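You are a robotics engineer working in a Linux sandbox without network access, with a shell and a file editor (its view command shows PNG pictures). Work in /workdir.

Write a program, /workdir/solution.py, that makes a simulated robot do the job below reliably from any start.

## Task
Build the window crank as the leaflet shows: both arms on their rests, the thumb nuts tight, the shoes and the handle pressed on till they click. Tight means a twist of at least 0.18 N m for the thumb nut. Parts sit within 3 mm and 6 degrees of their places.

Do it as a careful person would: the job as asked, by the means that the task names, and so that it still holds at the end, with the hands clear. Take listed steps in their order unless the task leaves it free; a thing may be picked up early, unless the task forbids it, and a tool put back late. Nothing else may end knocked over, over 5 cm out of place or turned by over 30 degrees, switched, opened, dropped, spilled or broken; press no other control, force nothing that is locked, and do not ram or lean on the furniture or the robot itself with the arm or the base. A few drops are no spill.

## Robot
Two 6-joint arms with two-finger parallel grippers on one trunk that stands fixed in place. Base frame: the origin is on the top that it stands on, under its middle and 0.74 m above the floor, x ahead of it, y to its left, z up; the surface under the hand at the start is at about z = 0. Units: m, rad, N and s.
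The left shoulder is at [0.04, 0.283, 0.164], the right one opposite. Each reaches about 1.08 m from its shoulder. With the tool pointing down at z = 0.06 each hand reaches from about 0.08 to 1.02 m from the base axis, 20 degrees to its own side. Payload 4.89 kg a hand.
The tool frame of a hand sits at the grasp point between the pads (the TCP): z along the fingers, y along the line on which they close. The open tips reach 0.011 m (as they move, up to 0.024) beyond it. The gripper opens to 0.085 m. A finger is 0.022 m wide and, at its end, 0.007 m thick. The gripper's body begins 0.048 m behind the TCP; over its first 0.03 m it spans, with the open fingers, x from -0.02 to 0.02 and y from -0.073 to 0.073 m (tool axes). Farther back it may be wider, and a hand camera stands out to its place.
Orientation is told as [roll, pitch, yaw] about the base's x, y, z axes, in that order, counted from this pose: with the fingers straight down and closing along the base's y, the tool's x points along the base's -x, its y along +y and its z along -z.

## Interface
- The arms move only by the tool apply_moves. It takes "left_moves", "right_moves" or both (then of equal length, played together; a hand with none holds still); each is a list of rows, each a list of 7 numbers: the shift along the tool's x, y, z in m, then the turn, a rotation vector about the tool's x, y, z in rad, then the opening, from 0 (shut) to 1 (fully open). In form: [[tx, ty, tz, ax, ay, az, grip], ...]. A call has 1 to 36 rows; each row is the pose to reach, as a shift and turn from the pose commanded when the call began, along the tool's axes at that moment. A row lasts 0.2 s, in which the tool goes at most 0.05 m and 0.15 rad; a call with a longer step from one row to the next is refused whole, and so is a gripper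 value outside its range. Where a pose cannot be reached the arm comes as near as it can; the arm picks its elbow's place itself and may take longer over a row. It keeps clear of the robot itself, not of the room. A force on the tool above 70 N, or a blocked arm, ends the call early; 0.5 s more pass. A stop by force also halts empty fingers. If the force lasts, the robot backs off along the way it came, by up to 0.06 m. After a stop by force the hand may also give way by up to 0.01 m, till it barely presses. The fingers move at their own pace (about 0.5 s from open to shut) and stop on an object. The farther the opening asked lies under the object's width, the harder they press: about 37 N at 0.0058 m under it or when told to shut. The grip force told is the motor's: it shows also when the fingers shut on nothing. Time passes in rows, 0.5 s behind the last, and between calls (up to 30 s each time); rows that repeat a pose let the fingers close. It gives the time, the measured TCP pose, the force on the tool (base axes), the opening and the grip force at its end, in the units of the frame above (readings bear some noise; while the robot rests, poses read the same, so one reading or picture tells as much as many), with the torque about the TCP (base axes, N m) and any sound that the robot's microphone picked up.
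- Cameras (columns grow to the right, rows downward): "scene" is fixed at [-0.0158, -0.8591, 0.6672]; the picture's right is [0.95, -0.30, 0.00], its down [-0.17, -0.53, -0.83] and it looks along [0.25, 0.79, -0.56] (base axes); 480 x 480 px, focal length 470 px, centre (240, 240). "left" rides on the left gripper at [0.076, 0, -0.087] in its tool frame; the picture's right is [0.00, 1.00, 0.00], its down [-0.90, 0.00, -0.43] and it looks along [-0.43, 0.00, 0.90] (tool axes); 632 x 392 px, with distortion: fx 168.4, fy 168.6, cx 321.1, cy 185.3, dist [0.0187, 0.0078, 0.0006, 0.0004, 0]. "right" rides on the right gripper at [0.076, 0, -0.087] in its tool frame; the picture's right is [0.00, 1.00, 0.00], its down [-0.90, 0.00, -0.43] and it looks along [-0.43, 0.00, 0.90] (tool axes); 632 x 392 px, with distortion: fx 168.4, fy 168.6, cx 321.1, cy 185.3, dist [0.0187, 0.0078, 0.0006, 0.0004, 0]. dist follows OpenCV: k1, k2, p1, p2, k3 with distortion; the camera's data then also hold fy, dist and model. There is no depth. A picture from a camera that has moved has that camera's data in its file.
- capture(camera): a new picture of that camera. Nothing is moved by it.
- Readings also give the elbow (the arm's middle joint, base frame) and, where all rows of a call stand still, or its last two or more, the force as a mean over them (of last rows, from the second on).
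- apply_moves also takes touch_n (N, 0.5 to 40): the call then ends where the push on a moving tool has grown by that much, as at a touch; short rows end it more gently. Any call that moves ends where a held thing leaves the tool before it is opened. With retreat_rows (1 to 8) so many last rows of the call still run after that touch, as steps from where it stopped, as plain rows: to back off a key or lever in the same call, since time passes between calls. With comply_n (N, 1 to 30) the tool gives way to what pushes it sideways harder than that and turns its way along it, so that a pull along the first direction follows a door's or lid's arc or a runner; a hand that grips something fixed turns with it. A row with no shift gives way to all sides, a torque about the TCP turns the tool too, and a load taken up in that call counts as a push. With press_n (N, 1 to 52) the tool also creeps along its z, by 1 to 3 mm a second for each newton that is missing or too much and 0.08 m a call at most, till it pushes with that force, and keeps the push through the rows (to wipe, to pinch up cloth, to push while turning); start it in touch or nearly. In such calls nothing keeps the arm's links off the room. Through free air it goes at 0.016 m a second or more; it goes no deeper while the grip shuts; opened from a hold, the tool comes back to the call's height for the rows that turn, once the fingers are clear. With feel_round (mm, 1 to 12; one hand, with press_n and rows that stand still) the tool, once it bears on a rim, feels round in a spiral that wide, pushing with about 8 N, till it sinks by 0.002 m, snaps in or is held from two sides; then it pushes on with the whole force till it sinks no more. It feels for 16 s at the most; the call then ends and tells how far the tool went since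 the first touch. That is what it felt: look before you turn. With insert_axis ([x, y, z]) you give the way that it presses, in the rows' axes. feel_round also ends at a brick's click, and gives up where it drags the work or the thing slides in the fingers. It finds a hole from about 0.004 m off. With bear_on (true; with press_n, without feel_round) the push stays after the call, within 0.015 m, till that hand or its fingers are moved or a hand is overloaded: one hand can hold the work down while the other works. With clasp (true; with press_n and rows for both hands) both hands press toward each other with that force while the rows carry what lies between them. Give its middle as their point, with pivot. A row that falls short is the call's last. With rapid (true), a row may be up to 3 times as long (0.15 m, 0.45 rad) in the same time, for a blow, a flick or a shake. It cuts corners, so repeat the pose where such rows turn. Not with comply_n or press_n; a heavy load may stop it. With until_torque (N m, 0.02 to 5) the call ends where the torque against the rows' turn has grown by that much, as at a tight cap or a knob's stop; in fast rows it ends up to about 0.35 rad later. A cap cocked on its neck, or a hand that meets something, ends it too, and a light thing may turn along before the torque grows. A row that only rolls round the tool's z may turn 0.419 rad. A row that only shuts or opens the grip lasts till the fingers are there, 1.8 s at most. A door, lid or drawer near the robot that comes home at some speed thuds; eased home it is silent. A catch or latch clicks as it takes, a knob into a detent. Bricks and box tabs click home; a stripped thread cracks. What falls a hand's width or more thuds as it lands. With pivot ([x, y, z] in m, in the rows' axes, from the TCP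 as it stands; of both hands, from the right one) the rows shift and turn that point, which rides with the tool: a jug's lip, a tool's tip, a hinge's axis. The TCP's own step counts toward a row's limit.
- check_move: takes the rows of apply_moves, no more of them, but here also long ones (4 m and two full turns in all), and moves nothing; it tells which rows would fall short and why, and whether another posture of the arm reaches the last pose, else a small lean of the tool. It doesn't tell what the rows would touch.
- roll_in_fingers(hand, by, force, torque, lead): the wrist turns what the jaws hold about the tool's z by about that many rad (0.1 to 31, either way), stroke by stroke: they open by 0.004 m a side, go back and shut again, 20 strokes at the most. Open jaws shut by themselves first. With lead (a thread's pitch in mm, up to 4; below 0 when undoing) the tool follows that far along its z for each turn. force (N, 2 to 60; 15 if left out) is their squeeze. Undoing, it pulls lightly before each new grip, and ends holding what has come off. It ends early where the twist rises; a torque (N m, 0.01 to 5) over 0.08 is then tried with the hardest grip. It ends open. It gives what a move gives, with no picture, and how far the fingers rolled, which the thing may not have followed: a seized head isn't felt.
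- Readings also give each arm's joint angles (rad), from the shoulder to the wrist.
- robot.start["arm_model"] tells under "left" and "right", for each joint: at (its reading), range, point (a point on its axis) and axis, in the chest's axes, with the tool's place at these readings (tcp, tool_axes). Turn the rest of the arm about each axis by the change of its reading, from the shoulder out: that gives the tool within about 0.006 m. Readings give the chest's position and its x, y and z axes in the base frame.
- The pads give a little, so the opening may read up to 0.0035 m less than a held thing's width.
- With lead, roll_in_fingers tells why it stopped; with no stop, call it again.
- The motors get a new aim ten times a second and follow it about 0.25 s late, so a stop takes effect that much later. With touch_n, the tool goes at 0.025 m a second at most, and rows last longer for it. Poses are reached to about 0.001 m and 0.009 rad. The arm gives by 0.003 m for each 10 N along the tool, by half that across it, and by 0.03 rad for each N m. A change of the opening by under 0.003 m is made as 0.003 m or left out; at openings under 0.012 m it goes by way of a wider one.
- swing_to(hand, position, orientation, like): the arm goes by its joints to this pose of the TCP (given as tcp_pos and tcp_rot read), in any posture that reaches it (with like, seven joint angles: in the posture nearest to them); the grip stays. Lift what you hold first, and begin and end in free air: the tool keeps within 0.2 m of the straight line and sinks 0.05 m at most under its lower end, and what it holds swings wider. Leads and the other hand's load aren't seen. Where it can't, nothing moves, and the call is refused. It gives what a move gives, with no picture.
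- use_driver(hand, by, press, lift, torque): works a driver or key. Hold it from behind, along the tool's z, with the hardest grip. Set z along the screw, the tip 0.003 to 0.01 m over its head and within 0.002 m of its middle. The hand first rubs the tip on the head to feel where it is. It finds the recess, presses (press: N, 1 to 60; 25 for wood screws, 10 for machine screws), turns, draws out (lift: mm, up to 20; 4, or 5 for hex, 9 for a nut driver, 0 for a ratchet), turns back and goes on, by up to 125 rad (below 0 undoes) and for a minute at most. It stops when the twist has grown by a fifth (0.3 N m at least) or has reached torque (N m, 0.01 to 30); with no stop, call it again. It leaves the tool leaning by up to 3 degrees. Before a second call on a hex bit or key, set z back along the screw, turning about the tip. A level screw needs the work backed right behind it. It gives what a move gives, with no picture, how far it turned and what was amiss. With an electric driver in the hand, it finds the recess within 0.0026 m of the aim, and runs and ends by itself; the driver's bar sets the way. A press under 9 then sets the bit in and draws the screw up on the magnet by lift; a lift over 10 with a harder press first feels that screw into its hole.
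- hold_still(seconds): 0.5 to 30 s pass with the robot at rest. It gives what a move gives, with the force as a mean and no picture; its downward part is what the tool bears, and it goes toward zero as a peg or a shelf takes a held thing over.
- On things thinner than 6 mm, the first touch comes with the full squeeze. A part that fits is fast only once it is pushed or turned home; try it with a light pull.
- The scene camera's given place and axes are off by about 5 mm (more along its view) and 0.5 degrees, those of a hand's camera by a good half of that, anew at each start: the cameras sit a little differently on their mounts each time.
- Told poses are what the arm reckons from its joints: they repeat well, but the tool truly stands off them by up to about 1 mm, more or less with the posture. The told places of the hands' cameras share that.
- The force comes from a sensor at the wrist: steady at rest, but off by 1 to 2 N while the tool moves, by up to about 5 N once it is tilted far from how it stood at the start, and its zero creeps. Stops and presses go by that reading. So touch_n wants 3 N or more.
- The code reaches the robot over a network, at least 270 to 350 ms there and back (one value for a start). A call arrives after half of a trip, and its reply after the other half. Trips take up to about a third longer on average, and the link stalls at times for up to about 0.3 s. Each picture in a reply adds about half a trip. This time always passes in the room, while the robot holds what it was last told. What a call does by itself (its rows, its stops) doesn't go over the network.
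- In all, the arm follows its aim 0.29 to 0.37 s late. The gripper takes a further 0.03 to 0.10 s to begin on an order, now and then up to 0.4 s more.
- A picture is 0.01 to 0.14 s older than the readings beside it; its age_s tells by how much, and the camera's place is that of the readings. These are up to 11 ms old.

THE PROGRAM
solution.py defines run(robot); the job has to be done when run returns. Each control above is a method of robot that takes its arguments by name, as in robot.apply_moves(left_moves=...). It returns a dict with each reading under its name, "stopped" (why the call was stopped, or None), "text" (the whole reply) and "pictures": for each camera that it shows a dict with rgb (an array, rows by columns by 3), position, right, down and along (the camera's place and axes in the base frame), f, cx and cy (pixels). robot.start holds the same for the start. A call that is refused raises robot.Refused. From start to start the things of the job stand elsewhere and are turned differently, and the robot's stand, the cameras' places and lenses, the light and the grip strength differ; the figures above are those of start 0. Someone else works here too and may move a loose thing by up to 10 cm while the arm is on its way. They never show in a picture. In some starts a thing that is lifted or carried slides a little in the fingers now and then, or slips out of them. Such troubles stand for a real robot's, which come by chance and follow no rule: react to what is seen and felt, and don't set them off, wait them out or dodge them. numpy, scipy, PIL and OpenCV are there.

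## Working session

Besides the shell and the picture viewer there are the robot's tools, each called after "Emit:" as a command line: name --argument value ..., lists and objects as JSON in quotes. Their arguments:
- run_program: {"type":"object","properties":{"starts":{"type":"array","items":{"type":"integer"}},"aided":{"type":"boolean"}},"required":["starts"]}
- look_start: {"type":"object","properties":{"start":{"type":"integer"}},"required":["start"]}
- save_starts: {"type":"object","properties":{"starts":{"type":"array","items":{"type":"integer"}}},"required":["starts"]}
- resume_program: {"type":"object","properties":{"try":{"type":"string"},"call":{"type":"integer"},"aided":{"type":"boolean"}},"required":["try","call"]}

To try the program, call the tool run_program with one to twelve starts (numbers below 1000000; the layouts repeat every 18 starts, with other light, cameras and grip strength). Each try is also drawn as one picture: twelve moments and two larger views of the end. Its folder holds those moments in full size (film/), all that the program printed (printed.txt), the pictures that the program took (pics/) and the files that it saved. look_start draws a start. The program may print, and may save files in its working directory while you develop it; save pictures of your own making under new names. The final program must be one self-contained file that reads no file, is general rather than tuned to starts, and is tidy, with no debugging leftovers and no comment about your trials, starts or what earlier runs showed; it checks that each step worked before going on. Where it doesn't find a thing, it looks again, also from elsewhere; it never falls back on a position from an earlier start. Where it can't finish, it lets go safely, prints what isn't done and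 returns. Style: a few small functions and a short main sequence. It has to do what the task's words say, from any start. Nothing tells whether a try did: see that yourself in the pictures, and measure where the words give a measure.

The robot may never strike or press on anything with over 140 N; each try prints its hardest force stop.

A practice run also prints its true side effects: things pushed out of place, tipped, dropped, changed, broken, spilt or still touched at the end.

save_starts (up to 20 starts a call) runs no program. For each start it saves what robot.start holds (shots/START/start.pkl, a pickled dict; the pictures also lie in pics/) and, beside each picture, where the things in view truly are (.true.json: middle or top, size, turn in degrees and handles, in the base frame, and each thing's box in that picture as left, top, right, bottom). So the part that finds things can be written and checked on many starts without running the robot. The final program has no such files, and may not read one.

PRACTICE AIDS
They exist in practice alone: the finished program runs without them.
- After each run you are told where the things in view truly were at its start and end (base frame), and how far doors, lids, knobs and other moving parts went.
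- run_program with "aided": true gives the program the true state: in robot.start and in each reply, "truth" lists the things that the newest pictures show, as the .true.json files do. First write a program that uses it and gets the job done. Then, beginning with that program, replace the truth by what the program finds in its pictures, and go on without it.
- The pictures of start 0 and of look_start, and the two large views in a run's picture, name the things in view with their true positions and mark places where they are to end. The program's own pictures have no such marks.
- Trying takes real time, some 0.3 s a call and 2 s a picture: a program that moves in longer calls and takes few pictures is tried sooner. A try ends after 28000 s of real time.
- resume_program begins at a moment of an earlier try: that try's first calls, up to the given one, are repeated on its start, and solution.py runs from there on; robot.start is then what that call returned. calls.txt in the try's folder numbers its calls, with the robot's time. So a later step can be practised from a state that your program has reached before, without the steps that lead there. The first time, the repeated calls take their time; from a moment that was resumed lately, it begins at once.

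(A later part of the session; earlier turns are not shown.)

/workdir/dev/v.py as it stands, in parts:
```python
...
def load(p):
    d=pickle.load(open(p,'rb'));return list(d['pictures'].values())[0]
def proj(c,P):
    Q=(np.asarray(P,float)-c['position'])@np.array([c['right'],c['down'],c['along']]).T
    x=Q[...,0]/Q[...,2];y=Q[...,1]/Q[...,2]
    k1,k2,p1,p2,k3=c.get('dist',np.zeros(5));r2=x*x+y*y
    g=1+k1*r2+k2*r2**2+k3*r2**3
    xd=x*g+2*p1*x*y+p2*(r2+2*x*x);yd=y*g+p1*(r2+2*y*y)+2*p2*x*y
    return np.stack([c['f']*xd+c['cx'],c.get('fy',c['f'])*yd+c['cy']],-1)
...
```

View /tmp/a.png

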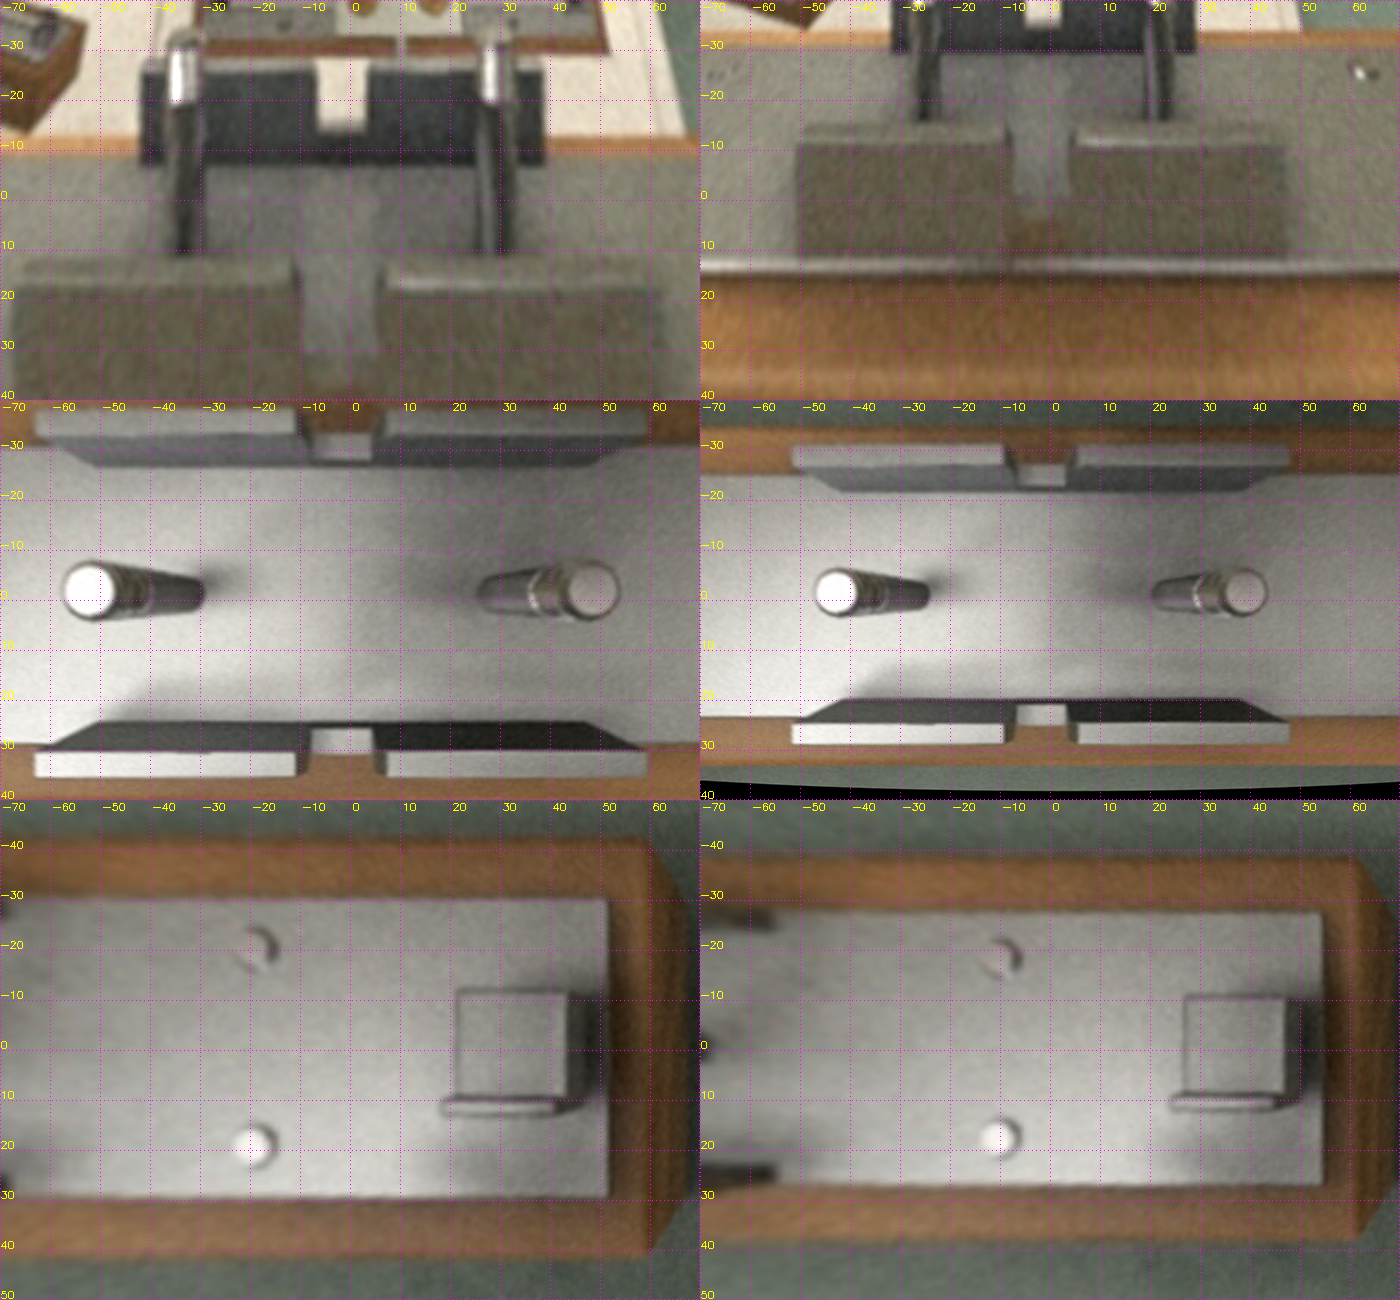

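```bash
cd /workdir; mkdir -p src; cat > src/10_geometry.py <<'E'
import itertools

import cv2
import numpy as np
from scipy.spatial.transform import Rotation

MM = 0.001
DEG = np.pi / 180
X, Y, Z = np.eye(3)


# ---------------------------------------------------------------- frames (4 x 4 matrices)

def unit(v):
    return np.asarray(v, float) / np.linalg.norm(v)


def shift(x, y=None, z=None):
    T = np.eye(4)
    T[:3, 3] = x if y is None else (x, y, z)
    return T


def turn(vector):
    T = np.eye(4)
    T[:3, :3] = cv2.Rodrigues(np.asarray(vector, float))[0]
    return T


def frame(origin, z, x):
    """The frame with this z axis whose x axis comes nearest to the given one."""
    z = unit(z)
    y = unit(np.cross(z, x))
    T = shift(origin)
    T[:3, :3] = np.array([np.cross(y, z), y, z]).T
    return T


def inv(T):
    return np.linalg.inv(T)


def carry(T, points):
    return np.asarray(points, float) @ T[:3, :3].T + T[:3, 3]


def rotvec(T):
    return Rotation.from_matrix(T[:3, :3]).as_rotvec()


def heading(angle):
    return np.array([np.cos(angle), np.sin(angle), 0.0])


def angle_between(a, b):
    return np.arccos(np.clip(unit(a) @ unit(b), -1, 1))


def square_to(v):
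    return unit(np.cross(v, np.eye(3)[np.argmin(np.abs(v))]))


def distance(A, B):
    return np.linalg.norm(A[:3, 3] - B[:3, 3])


def nudged(T, step):
    """T shifted by step[:3] and turned about its origin by step[3:], both in the outer frame."""
    out = turn(step[3:]) @ T
    out[:3, 3] = T[:3, 3] + step[:3]
    return out


def difference(T, start):
    return np.r_[T[:3, 3] - start[:3, 3], rotvec(T @ inv(start))]


E
cat > src/20_shape.py <<'E'
# ---------------------------------------------------------------- shapes

class Shape:
    """A thing as boxes and rods, with points along the edges that a picture shows. Given in mm."""

    def __init__(self, spacing=1.5):
        self.spacing = spacing
        self.solids = []
        self.rods = []
        self.points = np.zeros((0, 3))
        self.tangents = np.zeros((0, 3))

    def _along(self, length):
        n = max(2, round(length / self.spacing))
        return (np.arange(n)[:, None] + 0.5) / n

    def _add(self, points, tangents):
        self.points = np.r_[self.points, points * MM]
        self.tangents = np.r_[self.tangents, np.broadcast_to(tangents, points.shape)]
        return self

    def line(self, *corners):
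        corners = np.array(corners, float)
        for a, b in zip(corners, corners[1:]):
            self._add(a + self._along(np.linalg.norm(b - a)) * (b - a), unit(b - a))
        return self

    def ring(self, centre, axis, radius, start=0, sweep=360):
        u = square_to(axis) if sweep == 360 else X
        v = np.cross(axis, u)
        a = (start + sweep * self._along(sweep * DEG * radius)) * DEG
        return self._add(centre + radius * (np.cos(a) * u + np.sin(a) * v), np.cos(a) * v - np.sin(a) * u)

    def box(self, xs, ys, zs, edges=True):
        low, high = np.sort(np.array([xs, ys, zs], float)).T
        self.solids.append((shift((low + high) / 2 * MM), (high - low) / 2 * MM, False))
        if edges:
            for a, b in itertools.combinations(itertools.product(xs, ys, zs), 2):
                if np.count_nonzero(np.subtract(a, b)) == 1:
                    self.line(a, b)
        return self

    def rod(self, a, b, radius, rims=(True, True), sides=True):
        a, b = np.array(a, float), np.array(b, float)
        axis, length = unit(b - a), np.linalg.norm(b - a)
        self.solids.append((frame((a + b) / 2 * MM, axis, square_to(axis)),
                            np.array([radius, radius, length / 2]) * MM, True))
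        if sides:
            self.rods.append(((a + self._along(length) * (b - a)) * MM, axis, radius * MM))
        for end, shown in zip((a, b), rims):
            if shown:
                self.ring(end, axis, radius)
        return self

    def edges(self, T, eye):
        """Points and tangents of all edges at pose T, with the rods' outlines as seen from eye."""
        eye = carry(inv(T), eye)
        points, tangents = [self.points], [self.tangents]
        for spine, axis, radius in self.rods:
            out = eye - spine[0] - (eye - spine[0]) @ axis * axis
            c = min(radius / np.linalg.norm(out), 1.0)
            for side in (-1, 1):
                rim = c * unit(out) + side * np.sqrt(1 - c * c) * np.cross(axis, unit(out))
                points.append(spine + radius * rim)
                tangents.append(np.broadcast_to(axis, spine.shape))
        return carry(T, np.concatenate(points)), np.concatenate(tangents) @ T[:3, :3].T

    def hides(self, T, points, eye, margin=-0.15 * MM):
        """Which of the points the shape at pose T hides from eye."""
        hidden = np.zeros(len(points), bool)
        for place, half, is_rod in self.solids:
            back = inv(T @ place)
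            start = carry(back, points)
            way = carry(back, eye) - start + 1e-12
            half = half + margin
            ends = np.sort([(-half - start) / way, (half - start) / way], axis=0)
            enter, leave = np.maximum(ends[0].max(1), 0), np.minimum(ends[1].min(1), 1)
            hit = enter < leave
            if is_rod:
                s, w = start[:, :2], way[:, :2]
                nearest = np.clip(-(s * w).sum(1) / (w * w).sum(1), enter, leave)
                hit &= np.linalg.norm(s + nearest[:, None] * w, axis=1) < half[0]
            hidden |= hit
        return hidden

    def clearance(self, T, points):
        """The distance of each point from the shape at pose T."""
        least = np.full(len(points), np.inf)
        for place, half, is_rod in self.solids:
            p = np.abs(carry(inv(T @ place), points))
            if is_rod:
                p[:, 0], p[:, 1] = np.hypot(p[:, 0], p[:, 1]), 0
            least = np.minimum(least, np.linalg.norm(np.maximum(p - half, 0), axis=1))
        return least


E
cat > dev/core0.py <<'E'
exec(open('/workdir/src/10_geometry.py').read())
exec(open('/workdir/src/20_shape.py').read())
import pickle
TONES=np.array([[.33,.34,.33],[1.,-1.,0],[.5,.5,-1.]],np.float32)
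def tip_reach(w): return 0.011+np.sqrt(0.0575**2-(w/2-0.0057)**2)-0.044
def gripper(w):
    s=Shape();t=tip_reach(w)/MM;h=w/2/MM
    for k in(-1,1):
        s.box((-11,11),(k*h,k*(h+7)),(t-37.5,t),False)
        s.box((-14,14),(k*(h+3),k*(h+18)),(t-45,t-18),False)
        s.box((-20,20),(k*(h-4),k*75),(-110,t-37),False)
    return s.box((-38,38),(-45,45),(-140,-48),False)
class V:
    def __init__(s,c,w=0.0853,name=''):
        A=np.array([c['right'],c['down'],c['along']]).T;u,_,v=np.linalg.svd(A)
        s.told=shift(c['position']);s.told[:3,:3]=u@v;s.c=c;s.name=name
        s.tool=s.told@inv(MOUNT);s.set(np.zeros(6));s.rgb=c['rgb']
        t=cv2.GaussianBlur(c['rgb'].astype(np.float32)@TONES.T,(0,0),0.8)
        s.gx=cv2.Sobel(t,-1,1,0,scale=1/8);s.gy=cv2.Sobel(t,-1,0,1,scale=1/8);s.grip=gripper(w);s.w=w
    def set(s,x,j=np.zeros(6),k=np.zeros(4)):
        s.T=nudged(s.told@shift(x[:3])@turn(x[3:6]),j);s.eye=s.T[:3,3];s.k=k
    def project(s,P):
        c=s.c;Q=carry(inv(s.T),P);z=np.maximum(Q[...,2],1e-3);x=Q[...,0]/z;y=Q[...,1]/z
        k1,k2,p1,p2,k3=c['dist'];r2=np.minimum(x*x+y*y,9);g=1+(k1+s.k[3])*r2+k2*r2**2
        return np.stack([(c['f']+s.k[2])*(x*g+2*p1*x*y+p2*(r2+2*x*x))+c['cx']+s.k[0],(c['fy']+s.k[2])*(y*g+p1*(r2+2*y*y)+2*p2*x*y)+c['cy']+s.k[1]],-1)
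    def find(s,sh,T,reach,own=False,others=()):
        P,Tn=sh.edges(T,s.eye);uv=s.project(P);t=s.project(P+1e-4*Tn)-uv;L=np.linalg.norm(t,axis=1);t/=L[:,None]+1e-12
        ok=(uv>3+reach).all(1)&(uv<np.array([628,388])-reach).all(1)&~sh.hides(T,P,s.eye)&(L>0.03)
        if not own: ok&=~s.grip.hides(s.tool,P,s.eye,2.5*MM)
        for o,To in others: ok&=~o.hides(To,P,s.eye,.5*MM)
        i=np.flatnonzero(ok);uv=uv[i];n=np.c_[-t[i,1],t[i,0]]
        if not len(i):return i,uv,n,np.zeros(0)
        d=np.arange(-reach-.5,reach+.6,.5);m=(uv[:,None]+d[None,:,None]*n[:,None]).astype(np.float32)
        g=cv2.remap(s.gx,m,None,1)*n[:,0,None,None]+cv2.remap(s.gy,m,None,1)*n[:,1,None,None]
        g=np.linalg.norm(g,axis=2);mid=g[:,1:-1]
        sc=np.where((mid>=g[:,:-2])&(mid>=g[:,2:]),mid*np.exp(-(d[1:-1]/reach)**2),0);k=sc.argmax(1);r=np.arange(len(k))
        a,b,c=g[r,k],g[r,k+1],g[r,k+2];off=d[k+1]+.25*(a-c)/np.minimum(a-2*b+c,-1e-6)
        w=np.where(sc[r,k]>0,b**2/(b**2+6**2),0)
        return i,uv+np.clip(off,-reach,reach)[:,None]*n,n,w
MOUNT=frame([0.0762,0,-0.0865],[-0.4305,0,0.9026],Y)
def loadv(p,w=0.0853): return V(list(pickle.load(open(p,'rb'))['pictures'].values())[0],w,p)
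def draw(v,items,P,w,h,z,gain=1.0):
    u0=np.round(v.project(np.array(P,float))-[w/2,h/2])
    M=np.array([[1/z,0,u0[0]],[0,1/z,u0[1]]])
    im=np.clip(cv2.warpAffine(v.rgb,M,(int(w*z),int(h*z)),flags=cv2.INTER_CUBIC|cv2.WARP_INVERSE_MAP)*gain,0,255).astype(np.uint8)
    for sh,T in items:
        Q,_=sh.edges(T,v.eye);Q=Q[~sh.hides(T,Q,v.eye)]
        for q in (v.project(Q)-u0)*z:
            if abs(q).max()<5000: cv2.circle(im,(int(q[0]*8),int(q[1]*8)),8,(255,0,255),-1,16,3)
    return im[::-1,::-1]
def grid(ims,n):
    ims=list(ims)
    while len(ims)%n: ims.append(ims[0]*0)
    return np.vstack([np.hstack(ims[i:i+n]) for i in range(0,len(ims),n)])
def save(n,im): cv2.imwrite(n,np.ascontiguousarray(im[...,::-1]) if im.ndim==3 else im)
def solve(p,sig,build,views,reaches=(4,3,2,1.5,1.5,1.2,1.2),show=True):
    """p: dict of parameters, sig: prior sigmas of the free ones; build(p) sets the views and gives [(shape,T,view,own)]"""
    p=dict(p);p0=dict(p);keys=list(sig)
    for reach in reaches:
        it=build(p);M=[v.find(sh,T,reach,own) for sh,T,v,own in it]
        def res(q):
            out=[]
            for (sh,T,v,own),(i,tg,n,w),N in zip(build(q),M,Ns):
                P=sh.edges(T,v.eye)[0]
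                if len(P)!=N: return None
                out.append(((v.project(P[i])-tg)*n).sum(1))
            return np.concatenate(out)
        Ns=[len(sh.edges(T,v.eye)[0]) for sh,T,v,own in it]
        r=res(p);w=np.concatenate([m[3] for m in M]);J=[]
        for k in keys:
            for h in (1e-3*sig[k],-1e-3*sig[k]):
                q=dict(p);q[k]+=h;rr=res(q)
                if rr is not None:break
            J.append((rr-r)/h)
        J=np.array(J).T;S=np.array([1/sig[k]**2 for k in keys]);d=np.zeros(len(keys));e=np.array([p[k]-p0[k] for k in keys])
        for _ in range(6):
            W=w/(1+((r+J@d)/(reach/3))**2)/0.6**2
            H=J.T@(J*W[:,None])+np.diag(S);d=-np.linalg.solve(H,J.T@(W*r)+S*e)
        for k,x in zip(keys,d):p[k]+=x
    sd=np.sqrt(np.diag(np.linalg.inv(H)));build(p)
    if show: print('n',len(r),'med',np.median(abs(r[w>.5])).round(3),' '.join(f'{k}={p[k]:.2f}({s:.2f})' for k,s in zip(keys,sd) if not k.startswith('_')))
    return p
def pose(p,n): return nudged(np.eye(4),np.array([p[n+k]*(MM if k in'xyz' else DEG) for k in 'xyzabc']))
def mkpose(n,xyz,abc): return {n+k:float(v) for k,v in zip('xyzabc',[*xyz,*abc])}
E
cat > dev/mbase.py <<'E'
exec(open('/workdir/dev/core0.py').read())
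vs=[loadv(f'runs/004_start0/{n}.pkl') for n in 'b0 b1 b2 b3 b4 b5 w3 c1'.split()]
def base(p):
    s=Shape(3);g=lambda k:p[k]
    s.box((-180,180),(-45,45),(0,p['zw']),False)
    s.box((-p['pl'],p['pl']),(-p['pw'],p['pw']),(p['zw'],p['zp']),False)
    s.line(*[(a*p['pl'],b*p['pw'],p['zp']) for a,b in((1,1),(1,-1),(-1,-1),(-1,1),(1,1))])
    for k in(-1,1):
        for j in(-1,1):
            s.box((k*p['n'],k*p['wl']),(j*p['wi'],j*p['wo']),(p['zp'],p['wt']))
            s.rod((k*p['rx'],j*p['ry'],p['zp']),(k*p['rx'],j*p['ry'],p['rz']),p['rr'],(False,True),False)
        s.box((-p['n'],p['n']),(k*p['wi'],k*p['wo']),(p['zp'],p['nb']))
        s.rod((k*p['sx'],0,p['zp']),(k*p['sx'],0,98),p['sr'],(True,False))
        s.rod((k*p['sx'],0,100),(k*p['sx'],0,p['st']),p['sr2'],(False,True))
        s.box((k*p['e0'],k*p['e1']),(p['l1'],p['ey']),(p['zp'],p['et']))
        s.box((k*p['e0'],k*p['e1']),(p['l0'],p['l1']),(p['zp'],p['lt']))
    return s
shape=dict(zw=65,zp=68,pl=172,pw=30,n=6.5,wl=50,wi=25.5,wo=29.5,wt=91,rx=100,ry=20,rz=69.5,rr=4,nb=76,sx=31,sr=3,sr2=3.2,st=113,e0=146,e1=166,ey=10,et=80,l0=-12,l1=-10,lt=85)
p=dict(shape,**mkpose('B',(333,-46,0),(0,0,-90)),**mkpose('C',(2.1,2.3,-5.6),(.43,-.18,.19)),cx=0.,cy=0.,f=0.,k1=0.)
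sig={k:2. for k in shape if k!='zw'};sig.update(Bx=5,By=5,Bc=2,Cx=4,Cy=4,Cz=4,Ca=.5,Cb=.5,Cc=.5)
for i in range(len(vs)): p.update(mkpose(f'_{i}',(0,0,0),(0,0,0)))
def build(p):
    b=base(p);T=pose(p,'B')
    for i,v in enumerate(vs): v.set(np.array([p['C'+k]*(MM if k in'xyz' else DEG) for k in 'xyzabc']),np.array([p[f'_{i}'+k]*(MM if k in'xyz' else DEG) for k in 'xyzabc']),np.array([p['cx'],p['cy'],p['f'],p['k1']*.01]))
    return [(b,T,v,False) for v in vs]
if __name__=='__main__':
    p=solve(p,{k:sig[k] for k in sig if k[0] in'BC'},build,vs)
    p=solve(p,sig,build,vs)
    for i in range(len(vs)): sig.update({f'_{i}'+k:(.3 if k in 'xyz' else .05) for k in 'xyzabc'})
    p=solve(p,sig,build,vs)
    for i in range(len(vs)): print(np.round([p[f'_{i}'+k] for k in 'xyzabc'],2))
    pickle.dump(p,open('dev/pbase.pkl','wb'))
    it=[(base(p),pose(p,'B'))];B=[0.333,-0.046,0.08]
    save('/tmp/a.png',grid([draw(vs[1],it,B,200,130,3.5),draw(vs[2],it,B,200,130,3.5),draw(vs[3],it,B,200,130,3.5),draw(vs[4],it,[0.333,-0.19,0.08],200,130,3.5)],2))
    solve(p,dict(sig,cx=1,cy=1,f=1,k1=1),build,vs,(1.5,1.2,1.2))
E
time python3 dev/mbase.py
```

```text
n 3738 med 0.389 Bx=334.86(0.05) By=-48.13(0.05) Bc=-90.04(0.02) Cx=-0.26(0.08) Cy=3.07(0.08) Cz=-6.20(0.05) Ca=0.26(0.03) Cb=0.13(0.02) Cc=0.45(0.01)
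n 3744 med 0.232 zp=65.38(0.07) pl=172.26(0.10) pw=30.66(0.03) n=5.74(0.05) wl=49.95(0.07) wi=25.98(0.03) wo=30.19(0.03) wt=90.26(0.09) rx=99.86(0.19) ry=20.00(0.12) rz=67.96(0.22) rr=3.03(0.10) nb=75.37(0.22) sx=31.50(0.07) sr=3.81(0.04) sr2=2.87(0.05) st=112.80(0.17) e0=146.57(0.11) e1=167.21(0.11) ey=10.97(0.08) et=77.59(0.13) l0=-12.32(0.08) l1=-12.36(0.06) lt=83.53(0.14) Bx=334.22(0.05) By=-47.80(0.05) Bc=-90.01(0.02) Cx=1.44(0.07) Cy=2.95(0.09) Cz=-6.30(0.10) Ca=0.53(0.02) Cb=-0.18(0.02) Cc=0.23(0.01)
n 2992 med 0.204 zp=64.93(0.43) pl=172.38(0.28) pw=30.63(0.06) n=5.75(0.05) wl=49.86(0.11) wi=25.86(0.06) wo=30.16(0.06) wt=90.12(0.44) rx=99.89(0.25) ry=20.02(0.12) rz=67.69(0.48) rr=3.03(0.09) nb=75.09(0.48) sx=31.48(0.09) sr=3.83(0.04) sr2=2.90(0.05) st=112.66(0.46) e0=146.55(0.25) e1=167.42(0.28) ey=10.97(0.09) et=77.39(0.45) l0=-12.36(0.08) l1=-12.33(0.07) lt=83.17(0.45) Bx=334.30(0.21) By=-47.91(0.22) Bc=-89.99(0.07) Cx=1.31(0.24) Cy=2.45(0.38) Cz=-6.28(0.43) Ca=0.34(0.05) Cb=-0.17(0.05) Cc=0.21(0.06)
[-0.07  0.07 -0.1   0.01  0.02 -0.03]
[ 0.14  0.09 -0.02 -0.04 -0.01 -0.01]
[ 0.03  0.06 -0.17 -0.01  0.02  0.01]
[ 0.07  0.06 -0.13 -0.01  0.01  0.04]
[ 0.05 -0.33  0.03 -0.02 -0.01  0.  ]
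[-0.15 -0.17  0.15  0.01  0.   -0.02]
[ 0.05  0.14 -0.07 -0.   -0.   -0.01]
[-0.12  0.08  0.36  0.06  0.01  0.02]
n 2990 med 0.196 zp=64.94(0.43) pl=172.47(0.28) pw=30.67(0.06) n=5.75(0.05) wl=49.84(0.11) wi=25.89(0.06) wo=30.18(0.06) wt=90.16(0.44) rx=100.03(0.25) ry=20.11(0.12) rz=67.83(0.48) rr=2.85(0.10) nb=75.16(0.48) sx=31.43(0.09) sr=3.83(0.04) sr2=2.88(0.05) st=112.71(0.47) e0=146.62(0.25) e1=167.48(0.28) ey=11.02(0.09) et=77.24(0.45) l0=-12.35(0.09) l1=-12.33(0.07) lt=83.12(0.45) Bx=334.38(0.21) By=-47.95(0.22) Bc=-89.99(0.07) Cx=1.08(0.27) Cy=2.42(0.39) Cz=-5.96(0.51) Ca=0.59(0.12) Cb=-0.18(0.05) Cc=0.21(0.06) cx=-0.22(0.17) cy=-0.89(0.39) f=-0.26(0.35) k1=0.08(0.07)
real	0m10.486s
user	0m12.206s
sys	0m0.168s
```

View /tmp/a.png

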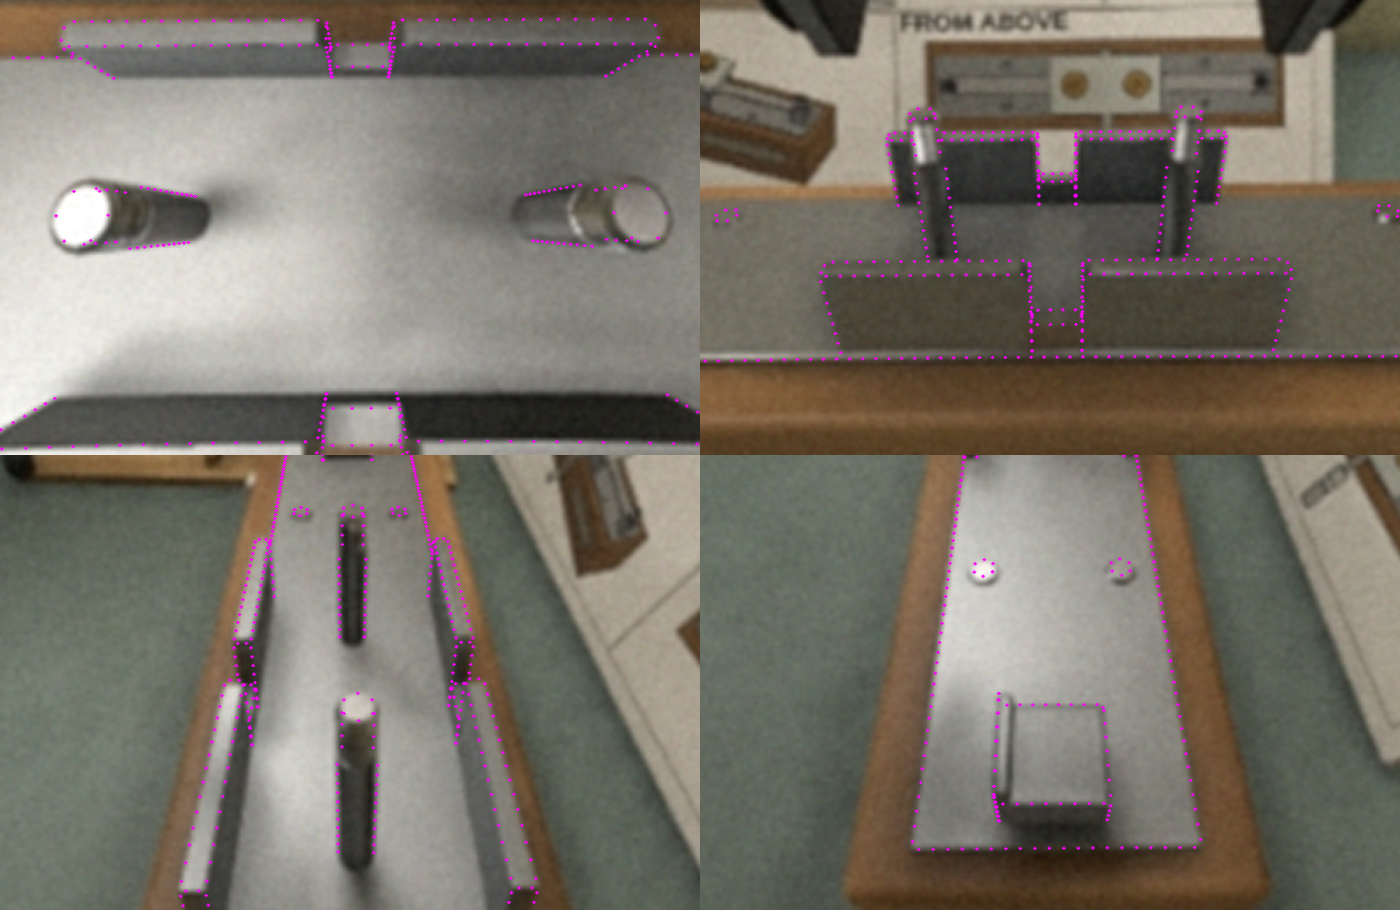

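```bash
cd /workdir; cat > src/50_arm.py <<'E'
# ---------------------------------------------------------------- the arms' reach

DOWN = np.diag([-1.0, 1.0, -1.0, 1.0])
MIRROR = np.diag([1.0, -1.0, 1.0, 1.0])


def upright(position, yaw=0.0):
    """A tool pose with the fingers straight down."""
    return shift(position) @ turn(yaw * Z) @ DOWN


class Arm:
    """The links of one arm. The left one is reckoned as the mirror image of a right one."""

    def __init__(self, start, side):
        model = start["arm_model"][side]
        joints = [0, 1, 3, 4, 5, 6]
        self.mirror = MIRROR if side == "left" else np.eye(4)
        points = carry(self.mirror, np.array(model["point"])[joints] + start["chest position"])
        tcp = carry(self.mirror, np.add(model["tcp"], start["chest position"]))
        across = self.mirror[:3, :3] @ model["axis"][1] * self.mirror[1, 1]
        forward = np.cross(across, Z)
        flat = np.array([points @ forward, points[:, 2]]).T
        self.root = points[0]
        self.offsets = (points - self.root) @ across
        self.upper, self.fore = (np.linalg.norm(flat[i + 1] - flat[i]) for i in (1, 2))
        axis = unit(self.mirror[:3, :3] @ model["axis"][5])
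        self.wrist = abs((points[5] - points[4]) @ axis)
        self.tool = np.linalg.norm(np.cross(tcp - points[4], axis))
        self.limits = np.array(model["range"])[joints]

    def posture(self, T):
        """Joint angles and the chain of joint places for a tool pose; None if it is out of reach."""
        T = self.mirror @ T @ self.mirror
        z = T[:3, 2]
        centre = T[:3, 3] - self.tool * z
        x, y, _ = centre - self.root
        if np.hypot(x, y) < self.offsets[4] + 0.01:
            return None
        pan = np.arctan2(y, x) - np.arcsin(self.offsets[4] / np.hypot(x, y))
        forward, across = heading(pan), heading(pan + np.pi / 2)
        if abs(z @ across) > 0.95:
            return None
        link = unit(np.cross(z, across))
        goal = centre - self.wrist * link - self.root
        span = np.hypot(goal @ forward, goal[2])
        bend = (span ** 2 - self.upper ** 2 - self.fore ** 2) / (2 * self.upper * self.fore)
        if abs(bend) > 0.985:
            return None
        bend = np.arccos(bend)
        lift = (np.arctan2(goal @ forward, goal[2])
                - np.arctan2(self.fore * np.sin(bend), self.upper + self.fore * np.cos(bend)))
        nod = (lift + bend - np.arctan2(link @ forward, link[2]) + 1.3 + np.pi / 2) % (2 * np.pi) - 1.3
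        roll = np.arctan2(T[:3, 1] @ link, -T[:3, 0] @ link)
        angles = np.array([pan, lift, bend, nod, np.arccos(z @ across), roll])
        if (angles < self.limits[:, 0] + 0.04).any() or (angles > self.limits[:, 1] - 0.04).any():
            return None
        elbow = self.root + self.upper * (np.sin(lift) * forward + np.cos(lift) * Z)
        end = centre - self.wrist * link
        out, back = self.offsets[1] * across, (self.offsets[4] - self.offsets[3]) * across
        links = [(self.root - 0.15 * Z, self.root + 0.02 * Z, 0.068), (self.root, self.root + out * 1.1, 0.062),
                 (self.root + out, elbow + out, 0.057), (elbow + out * 1.1, elbow, 0.062),
                 (elbow, end - back, 0.046), (end - back * 1.15, end, 0.042),
                 (end - 0.02 * link, centre, 0.042), (centre - 0.02 * z, centre + 0.15 * z, 0.042)]
        return angles, [(carry(self.mirror, a), carry(self.mirror, b), r) for a, b, r in links]


E
python3 - <<'E'
exec(open('/workdir/src/10_geometry.py').read());exec(open('/workdir/src/50_arm.py').read())
import pickle
def tp(d,s):
    T=shift(d[s+'_tcp_pos']);T[:3,:3]=Rotation.from_euler('xyz',d[s+'_tcp_rot']).as_matrix();return T@DOWN
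for k in (0,3):
  d=pickle.load(open(f'/workdir/shots/{k}/start.pkl','rb'))
  for s in('left','right'):
    a=Arm(d,s);print(a.root,a.offsets.round(4),a.upper,a.fore,a.wrist,a.tool)
    p=a.posture(tp(d,s));print(p and p[0].round(3),d[s+'_joint angles'])
T=shift([0.4687,0.1799,0.144])@turn(-0.66*Y)@DOWN
print(a.posture(T)[0].round(3),[0.955, 0.571, 0.0, 1.62, 2.613, 2.096, 0.841])
E
```

```text
[ 0.0601 -0.42    0.164 ] [0.     0.138  0.007  0.0069 0.134  0.1341] 0.4249876237507916 0.39202179146038757 0.10000413942151358 0.2420706508586948
[ 0.146 -0.021  1.529  1.506  1.571  0.148] [0.147, -0.021, 0.0, 1.529, 1.506, 1.569, 0.147]
[ 0.0601 -0.42    0.164 ] [0.     0.138  0.007  0.007  0.134  0.1341] 0.4250247591281849 0.3920633027884431 0.09994777811706697 0.24205053253400627
[0.236 0.069 1.51  1.582 1.569 0.236] [0.236, 0.07, 0.0, 1.51, 1.581, 1.569, 0.236]
[ 0.0599 -0.4199  0.164 ] [0.     0.138  0.0069 0.007  0.134  0.134 ] 0.42500926207869116 0.39198274573215913 0.0999857970390015 0.24202001106779839
[-1.267 -0.145  1.764  1.619  1.571 -1.267] [-1.265, -0.147, 0.0, 1.765, 1.62, 1.571, -1.265]
[ 0.0599 -0.4201  0.164 ] [0.     0.138  0.007  0.007  0.1341 0.1343] 0.4249961568203176 0.3920969632238643 0.09996786884006782 0.24207144457800475
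[0.761 0.192 1.299 1.492 1.568 0.761] [0.761, 0.192, 0.0, 1.3, 1.492, 1.567, 0.761]
[0.955 0.57  1.619 2.611 2.095 0.84 ] [0.955, 0.571, 0.0, 1.62, 2.613, 2.096, 0.841]
```

```bash
cd /workdir; python3 -c "
from PIL import Image
M=Image.new('RGB',(1440,960))
for i,s in enumerate((9,10,13,15,16,17)):
    M.paste(Image.open(f'shots/{s}/pics/000_scene.png'),(i%3*480,i//3*480))
M.save('/tmp/m1.png')"
```

```text
(no output)
```

View /tmp/m1.png

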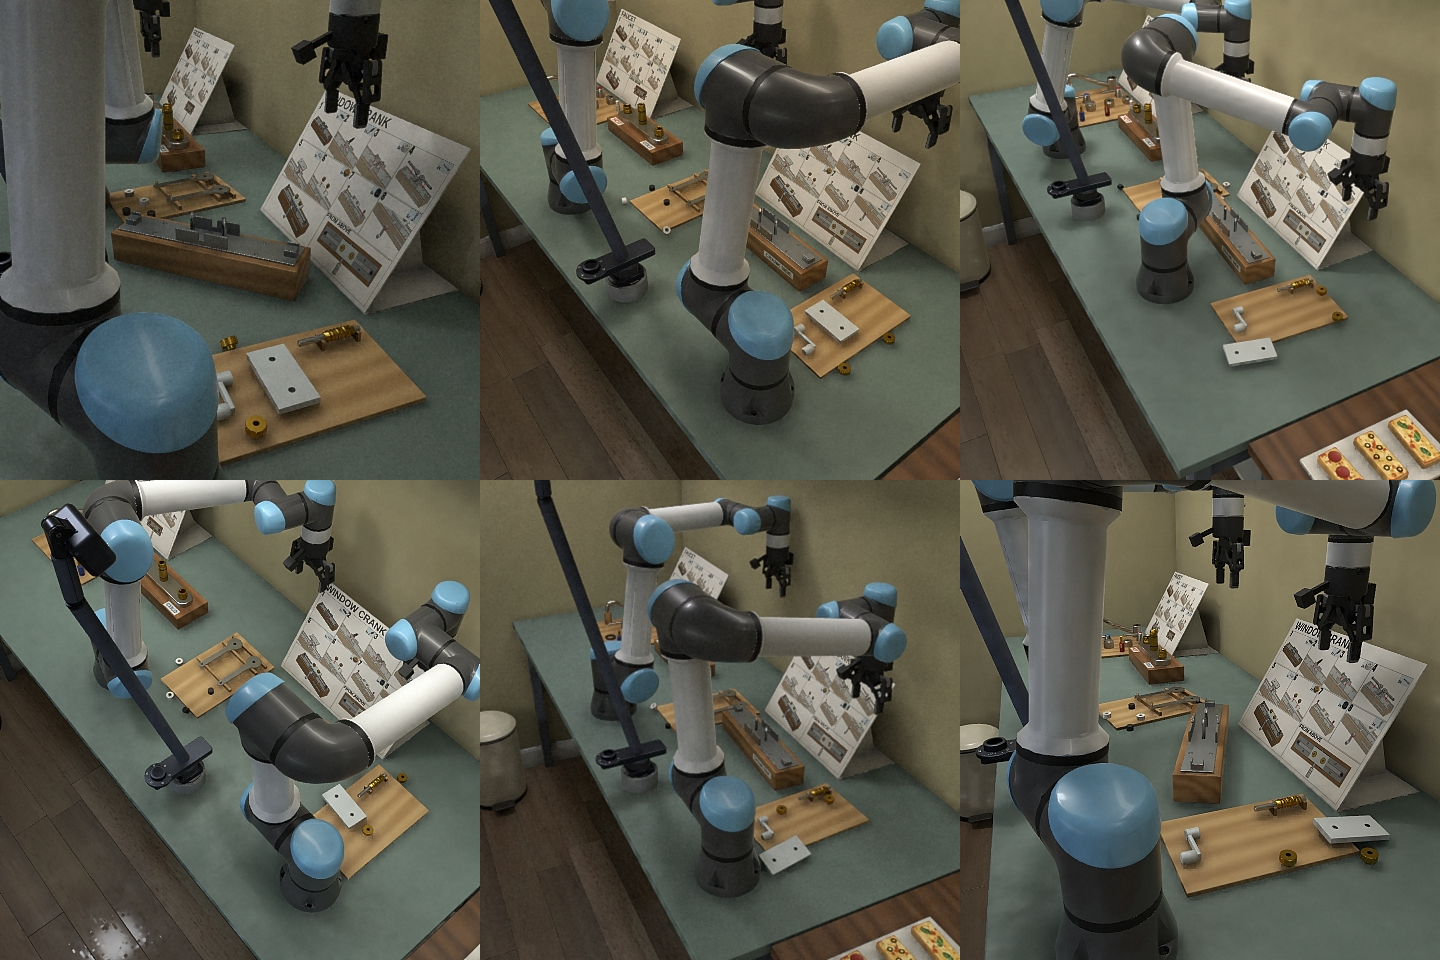

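```bash
cd /workdir; cat > src/50_arm.py <<'E'
# ---------------------------------------------------------------- the arms' reach

DOWN = np.diag([-1.0, 1.0, -1.0, 1.0])
JOINTS = [0, 1, 3, 4, 5, 6]
PARKS = [np.array([pan, -0.3, 1.0, 0.7, np.pi / 2, 0.0]) for pan in (-0.7, 0.0, 0.55)]
HAND_BALLS = np.array([[0, 0, -0.085, 0.04], [0, 0.038, -0.07, 0.03], [0, -0.038, -0.07, 0.03],
                       [0.082, 0, -0.099, 0.032], [0.05, 0, -0.12, 0.025]])


def upright(position, yaw=0.0):
    """A tool pose with the fingers straight down."""
    return shift(position) @ turn(yaw * Z) @ DOWN


def balls_along(a, b, radius, count):
    return np.c_[np.linspace(a, b, count), np.full(count, radius)]


def ball_gap(a, b):
    return (np.linalg.norm(a[:, None, :3] - b[None, :, :3], axis=2) - a[:, None, 3] - b[None, :, 3]).min()


class Arm:
    """The links of one arm. The left one is reckoned as the mirror image of a right one."""

    def __init__(self, start, side):
        model = start["arm_model"][side]
        self.mirror = np.diag([1.0, -1.0 if side == "left" else 1.0, 1.0, 1.0])
        points = carry(self.mirror, np.array(model["point"])[JOINTS] + start["chest position"])
        tcp = carry(self.mirror, np.add(model["tcp"], start["chest position"]))
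        across = heading(model["at"][0] + np.pi / 2)
        flat = points - np.outer(points @ across, across)
        link = unit(carry(self.mirror, model["axis"][5]))
        self.root = points[0]
        self.offsets = (points - self.root) @ across
        self.upper, self.fore = np.linalg.norm(flat[2:4] - flat[1:3], axis=1)
        self.wrist = abs((points[5] - points[4]) @ link)
        self.tool = np.linalg.norm(np.cross(tcp - points[4], link))
        self.limits = np.array(model["range"])[JOINTS] + [0.04, -0.04]

    def solve(self, T):
        """The joint angles for a tool pose, elbow up; None if it is out of reach."""
        T = self.mirror @ T @ self.mirror
        z = T[:3, 2]
        centre = T[:3, 3] - self.tool * z - self.root
        radius = np.hypot(*centre[:2])
        if radius < self.offsets[4] + 0.02:
            return None
        pan = np.arctan2(centre[1], centre[0]) - np.arcsin(self.offsets[4] / radius)
        forward, across = heading(pan), heading(pan + np.pi / 2)
        if abs(z @ across) > 0.93:
            return None
        link = unit(np.cross(z, across))
        out, up = (centre - self.wrist * link) @ np.c_[forward, Z]
        bend = (out ** 2 + up ** 2 - self.upper ** 2 - self.fore ** 2) / (2 * self.upper * self.fore)
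        if abs(bend) > 0.97:
            return None
        bend = np.arccos(bend)
        lift = np.arctan2(out, up) - np.arctan2(self.fore * np.sin(bend), self.upper + self.fore * np.cos(bend))
        nod = lift + bend + np.arctan2(link[2], link @ forward)
        roll = np.arctan2(T[:3, 1] @ -link, T[:3, 0] @ -link)
        angles = np.array([pan, lift, bend, nod, np.arccos(z @ across), roll])
        return angles if ((self.limits[:, 0] < angles) & (angles < self.limits[:, 1])).all() else None

    def chain(self, angles):
        """The tool pose at these angles, and balls that fill the arm's root, its forearm and its hand."""
        pan, lift, bend, nod, swing, roll = angles
        forward, across = heading(pan), heading(pan + np.pi / 2)
        upper, fore, link = (np.sin(a) * forward + np.cos(a) * Z
                             for a in (lift, lift + bend, lift + bend - nod + np.pi / 2))
        z = np.cos(swing) * across + np.sin(swing) * np.cross(across, link)
        elbow = self.root + self.upper * upper
        wrist = elbow + self.fore * fore + self.offsets[3] * across
        knuckle = wrist + (self.offsets[4] - self.offsets[3]) * across
        centre = knuckle + self.wrist * link
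        T = frame(centre + self.tool * z, z, -link) @ turn(-roll * Z)
        side = self.offsets[1] * across
        root = np.r_[balls_along(self.root - 0.15 * Z, self.root + 0.02 * Z, 0.066, 5),
                     balls_along(self.root, self.root + 1.1 * side, 0.062, 4),
                     balls_along(self.root + side, elbow + side, 0.055, 10)]
        forearm = np.r_[balls_along(elbow + 1.1 * side, elbow, 0.062, 4), balls_along(elbow, wrist, 0.045, 10)]
        hand = np.r_[balls_along(wrist - 0.02 * across, knuckle, 0.042, 4),
                     balls_along(knuckle - 0.02 * link, centre, 0.042, 4),
                     balls_along(centre - 0.02 * z, centre + 0.14 * z, 0.04, 5),
                     np.c_[carry(T, HAND_BALLS[:, :3]), HAND_BALLS[:, 3]]]
        return (self.mirror @ T @ self.mirror, *(balls @ self.mirror for balls in (root, forearm, hand)))


E
python3 - <<'E'
exec(open('/workdir/src/10_geometry.py').read());exec(open('/workdir/src/50_arm.py').read())
import pickle,time
def tp(d,s):
    T=shift(d[s+'_tcp_pos']);T[:3,:3]=Rotation.from_euler('xyz',d[s+'_tcp_rot']).as_matrix();return T@DOWN
for k in (0,3):
  d=pickle.load(open(f'/workdir/shots/{k}/start.pkl','rb'))
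  for s in('left','right'):
    a=Arm(d,s)
    p=a.solve(tp(d,s));print(p.round(3),d[s+'_joint angles'],difference(a.chain(p)[0],tp(d,s)).round(4))
T=shift([0.4687,0.1799,0.144])@turn(-0.66*Y)@DOWN
print(a.solve(T).round(3),[0.955, 0.571, 0.0, 1.62, 2.613, 2.096, 0.841],difference(a.chain(a.solve(T))[0],T).round(4))
t=time.time()
for i in range(100):a.chain(a.solve(T))
print(time.time()-t)
for P in PARKS: print(a.chain(P)[0][:3,3])
for p in ([0.2083,-0.2717,0.0858],):
    c=a.chain(a.solve(upright(p,1.57)));print(ball_gap(c[1],c[3]))
E
```

```text
[ 0.146 -0.021  1.529  1.506  1.571 -0.148] [0.147, -0.021, 0.0, 1.529, 1.506, 1.569, 0.147] [ 0. -0.  0. -0. -0. -0.]
[ 0.236  0.069  1.51   1.582  1.569 -0.236] [0.236, 0.07, 0.0, 1.51, 1.581, 1.569, 0.236] [ 0. -0.  0. -0. -0.  0.]
[-1.267 -0.145  1.765  1.619  1.571  1.267] [-1.265, -0.147, 0.0, 1.765, 1.62, 1.571, -1.265] [-0.  0.  0.  0. -0.  0.]
[ 0.761  0.192  1.299  1.492  1.568 -0.761] [0.761, 0.192, 0.0, 1.3, 1.492, 1.567, 0.761] [ 0.  0.  0. -0. -0.  0.]
[ 0.955  0.57   1.619  2.611  2.095 -0.84 ] [0.955, 0.571, 0.0, 1.62, 2.613, 2.096, 0.841] [ 0.  0. -0.  0.  0.  0.]
0.027646303176879883
[ 0.31985064 -0.46378858  0.62783191]
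[ 0.28686617 -0.28605007  0.62783191]
[ 0.18332804 -0.18718683  0.62783191]
0.03272831942415727
```

```bash
cd /workdir; sed -i 's/np.arctan2(T\[:3, 1\] @ -link, T\[:3, 0\] @ -link)/np.arctan2(T[:3, 1] @ link, -T[:3, 0] @ link)/; s/turn(-roll \* Z)/turn(roll * Z)/' src/50_arm.py
cat > dev/probe.py <<'E'
import pickle
def tp(d,s):
    T=shift(d[s+'_tcp_pos']);T[:3,:3]=Rotation.from_euler('xyz',d[s+'_tcp_rot']).as_matrix();return T@DOWN
class H:
    def __init__(s,robot,side): s.r=robot;s.side=side;s.arm=Arm(robot.start,side);s.T=tp(robot.start,side);s.g=1.0
    def rows(s,Ts): return [[*map(float,(inv(s.T)@T)[:3,3]),*map(float,rotvec(inv(s.T)@T)),s.g] for T in Ts]
    def run(s,Ts,**k):
        for i in range(0,len(Ts),20):
            d=s.r.apply_moves(**{s.side+'_moves':s.rows(Ts[i:i+20])},**k);s.T=tp(d,s.side);s.d=d
            if d['stopped']:print('STOP',d['stopped'])
        return d
    def line(s,T,**k):
        d=difference(T,s.T);n=int(max(1,np.ceil(np.linalg.norm(d[:3])/.045),np.ceil(np.linalg.norm(d[3:])/.14)))
        return s.run([nudged(s.T,d*i/n) for i in range(1,n+1)],**k)
    def joints(s,q):
        q0=s.arm.solve(s.T);n=1
        while True:
            Ts=[s.arm.chain(x)[0] for x in np.linspace(q0,q,n+1)]
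            D=np.array([difference(b,a) for a,b in zip(Ts,Ts[1:])])
            if np.linalg.norm(D[:,:3],axis=1).max()<.045 and np.linalg.norm(D[:,3:],axis=1).max()<.14:break
            n+=1
        return s.run(Ts[1:])
    def check(s,T): return s.r.check_move(**{s.side+'_moves':s.rows([T])})
def run(robot):
    L=H(robot,'left');R=H(robot,'right')
    L.joints(PARKS[0]);print(L.d['left_joint angles'])
    R.joints(R.arm.solve(upright([.3,-.1,.25])))
    rng=np.random.default_rng(0)
    for k in range(3):
        G=upright([.3+.03*k,-.1+.05*k,.2],k*.5)
        for i in range(4):
            R.line(G);print((difference(R.T,G)*1e3).round(2))
        for i in range(3):
            G=shift(rng.normal(0,.0005,3))@G;R.line(G);print(' s',(difference(R.T,G)*1e3).round(2))
    for i in range(3):
        d=robot.hold_still(seconds=.5);c=robot.capture(camera='right')['pictures']['right'];print(d['right_tcp_pos'],d['right_tcp_rot'],c['position'],c['along'],d['right_force'])
    R.line(upright([.33,-.3,.08]))
    for r in (.24,.22,.2,.18):
      for yaw in (0,1.57,-1.57):
        T=upright([.06+r*.8,-.42+r*.6,.035],yaw);c=R.check(T);q=R.arm.solve(T)
        print(r,yaw,q is not None and ball_gap(*R.arm.chain(q)[1::2]).round(3),c['text'] if r!=.24 or yaw else c)
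    R.line(upright([.33,-.3,.3]))
    R.line(upright([.3,-.03,.32],0))
    L.joints(L.arm.solve(frame([.3,.15,.27],-Y,-Z)))
    L.g=R.g=.3;L.line(L.T);R.line(R.T)
    for dz in (.03,0,-.02):
      for y in (0.03,0,-.03):
        print(dz,y,L.check(frame([.3,y,.27-dz],-Y,-Z))['text'])
E
cat src/10_geometry.py src/20_shape.py src/50_arm.py dev/probe.py > solution.py
```

```text
(no output)
```

Emit:
run_program --starts '[0]'

```text
start 0: the program crashed; ended at 48 s after 44 calls; force stops 0; side effects: none; picture: runs/005_start0/film.png
truly, at the start (base frame, m): crank operator base middle [0.333, -0.049, 0.056], turned -90.0 degrees; bushing middle [0.281, 0.162, 0.011], turned 177.0 degrees; gear arm middle [0.308, 0.315, 0.028], turned 177.0 degrees; bushing middle [0.318, 0.367, 0.011], turned -97.0 degrees; gear arm middle [0.303, 0.225, 0.028], turned 177.0 degrees; worm shaft middle [0.355, -0.285, 0.025], turned -90.0 degrees; gear cover middle [0.365, -0.437, 0.015], turned 161.0 degrees; thumb nut middle [0.265, -0.441, 0.009], turned 176.0 degrees; thumb nut middle [0.442, -0.339, 0.009], turned -85.0 degrees; crank handle middle [0.169, -0.335, 0.019], turned -21.0 degrees; leaflet middle [0.535, 0.03, 0.133], turned -89.0 degrees; gear parts board middle [0.262, 0.272, 0.011], turned -93.0 degrees
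truly, at the end (base frame, m): crank operator base middle [0.333, -0.049, 0.056], turned -90.0 degrees; bushing middle [0.281, 0.162, 0.011], turned 177.0 degrees; gear arm middle [0.308, 0.315, 0.028], turned 177.0 degrees; bushing middle [0.318, 0.367, 0.011], turned -97.0 degrees; gear arm middle [0.303, 0.225, 0.028], turned 177.0 degrees; worm shaft middle [0.355, -0.285, 0.025], turned -90.0 degrees; gear cover middle [0.365, -0.437, 0.015], turned 161.0 degrees; slide shoe middle [0.129, 0.294, 0.016], turned 75.0 degrees; thumb nut middle [0.265, -0.441, 0.009], turned 176.0 degrees; slide shoe middle [0.12, 0.19, 0.016], turned 132.0 degrees; thumb nut middle [0.442, -0.339, 0.009], turned -85.0 degrees; crank handle middle [0.169, -0.335, 0.019], turned -21.0 degrees; leaflet middle [0.535, 0.03, 0.133], turned -89.0 degrees; gear parts board middle [0.262, 0.272, 0.011], turned -93.0 degrees; worm parts board middle [0.28, -0.335, 0.013], turned -90.0 degrees
021 m and 0.314 rad; no clear posture reaches the last pose from here; it does with the tool turned by [0.0, 0.262, 0.0] rad about the base axes)
0.2 0 False right hand would fall short: row 1 (row 1: the arm would meet the robot's body; short by 0.038 m and 0.0 rad; no clear posture reaches the last pose from here; it does with the tool turned by [-0.192, 0.192, 0.0] rad about the base axes)
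0.2 1.57 False right hand would fall short: row 1 (row 1: the arm would meet the robot's body; short by 0.037 m and 0.506 rad; no clear posture reaches the last pose from here; it does with the tool turned by [-0.192, -0.192, 0.0] rad about the base axes)
0.2 -1.57 False right hand would fall short: row 1 (row 1: the arm would meet the robot's body; short by 0.038 m and 0.489 rad; no clear posture reaches the last pose from here; it does with the tool turned by [0.0, 0.262, 0.0] rad about the base axes)
0.18 0 False right hand would fall short: row 1 (row 1: the arm would meet the robot's body; short by 0.06 m and 0.0 rad; no clear posture reaches the last pose from here; it does with the tool turned by [-0.524, 0.0, 0.0] rad about the base axes)
0.18 1.57 False right hand would fall short: row 1 (row 1: the arm would meet the robot's body; short by 0.053 m and 0.628 rad; no clear posture reaches the last pose from here; it does with the tool turned by [-0.192, -0.192, 0.0] rad about the base axes)
0.18 -1.57 False right hand would fall short: row 1 (row 1: the arm would meet the robot's body; short by 0.054 m and 0.646 rad; no clear posture reaches the last pose from here; it does with the tool turned by [-0.192, -0.192, 0.0] rad about the base axes)
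Traceback (most recent call last):
  File "solution.py", line 305, in run
    L.joints(L.arm.solve(frame([.3,.15,.27],-Y,-Z)))
    ~~~~~~~~^^^^^^^^^^^^^^^^^^^^^^^^^^^^^^^^^^^^^^^^
  File "solution.py", line 279, in joints
    Ts=[s.arm.chain(x)[0] for x in np.linspace(q0,q,n+1)]
                                   ~~~~~~~~~~~^^^^^^^^^^
TypeError: unsupported operand type(s) for -: 'NoneType' and 'float'
```

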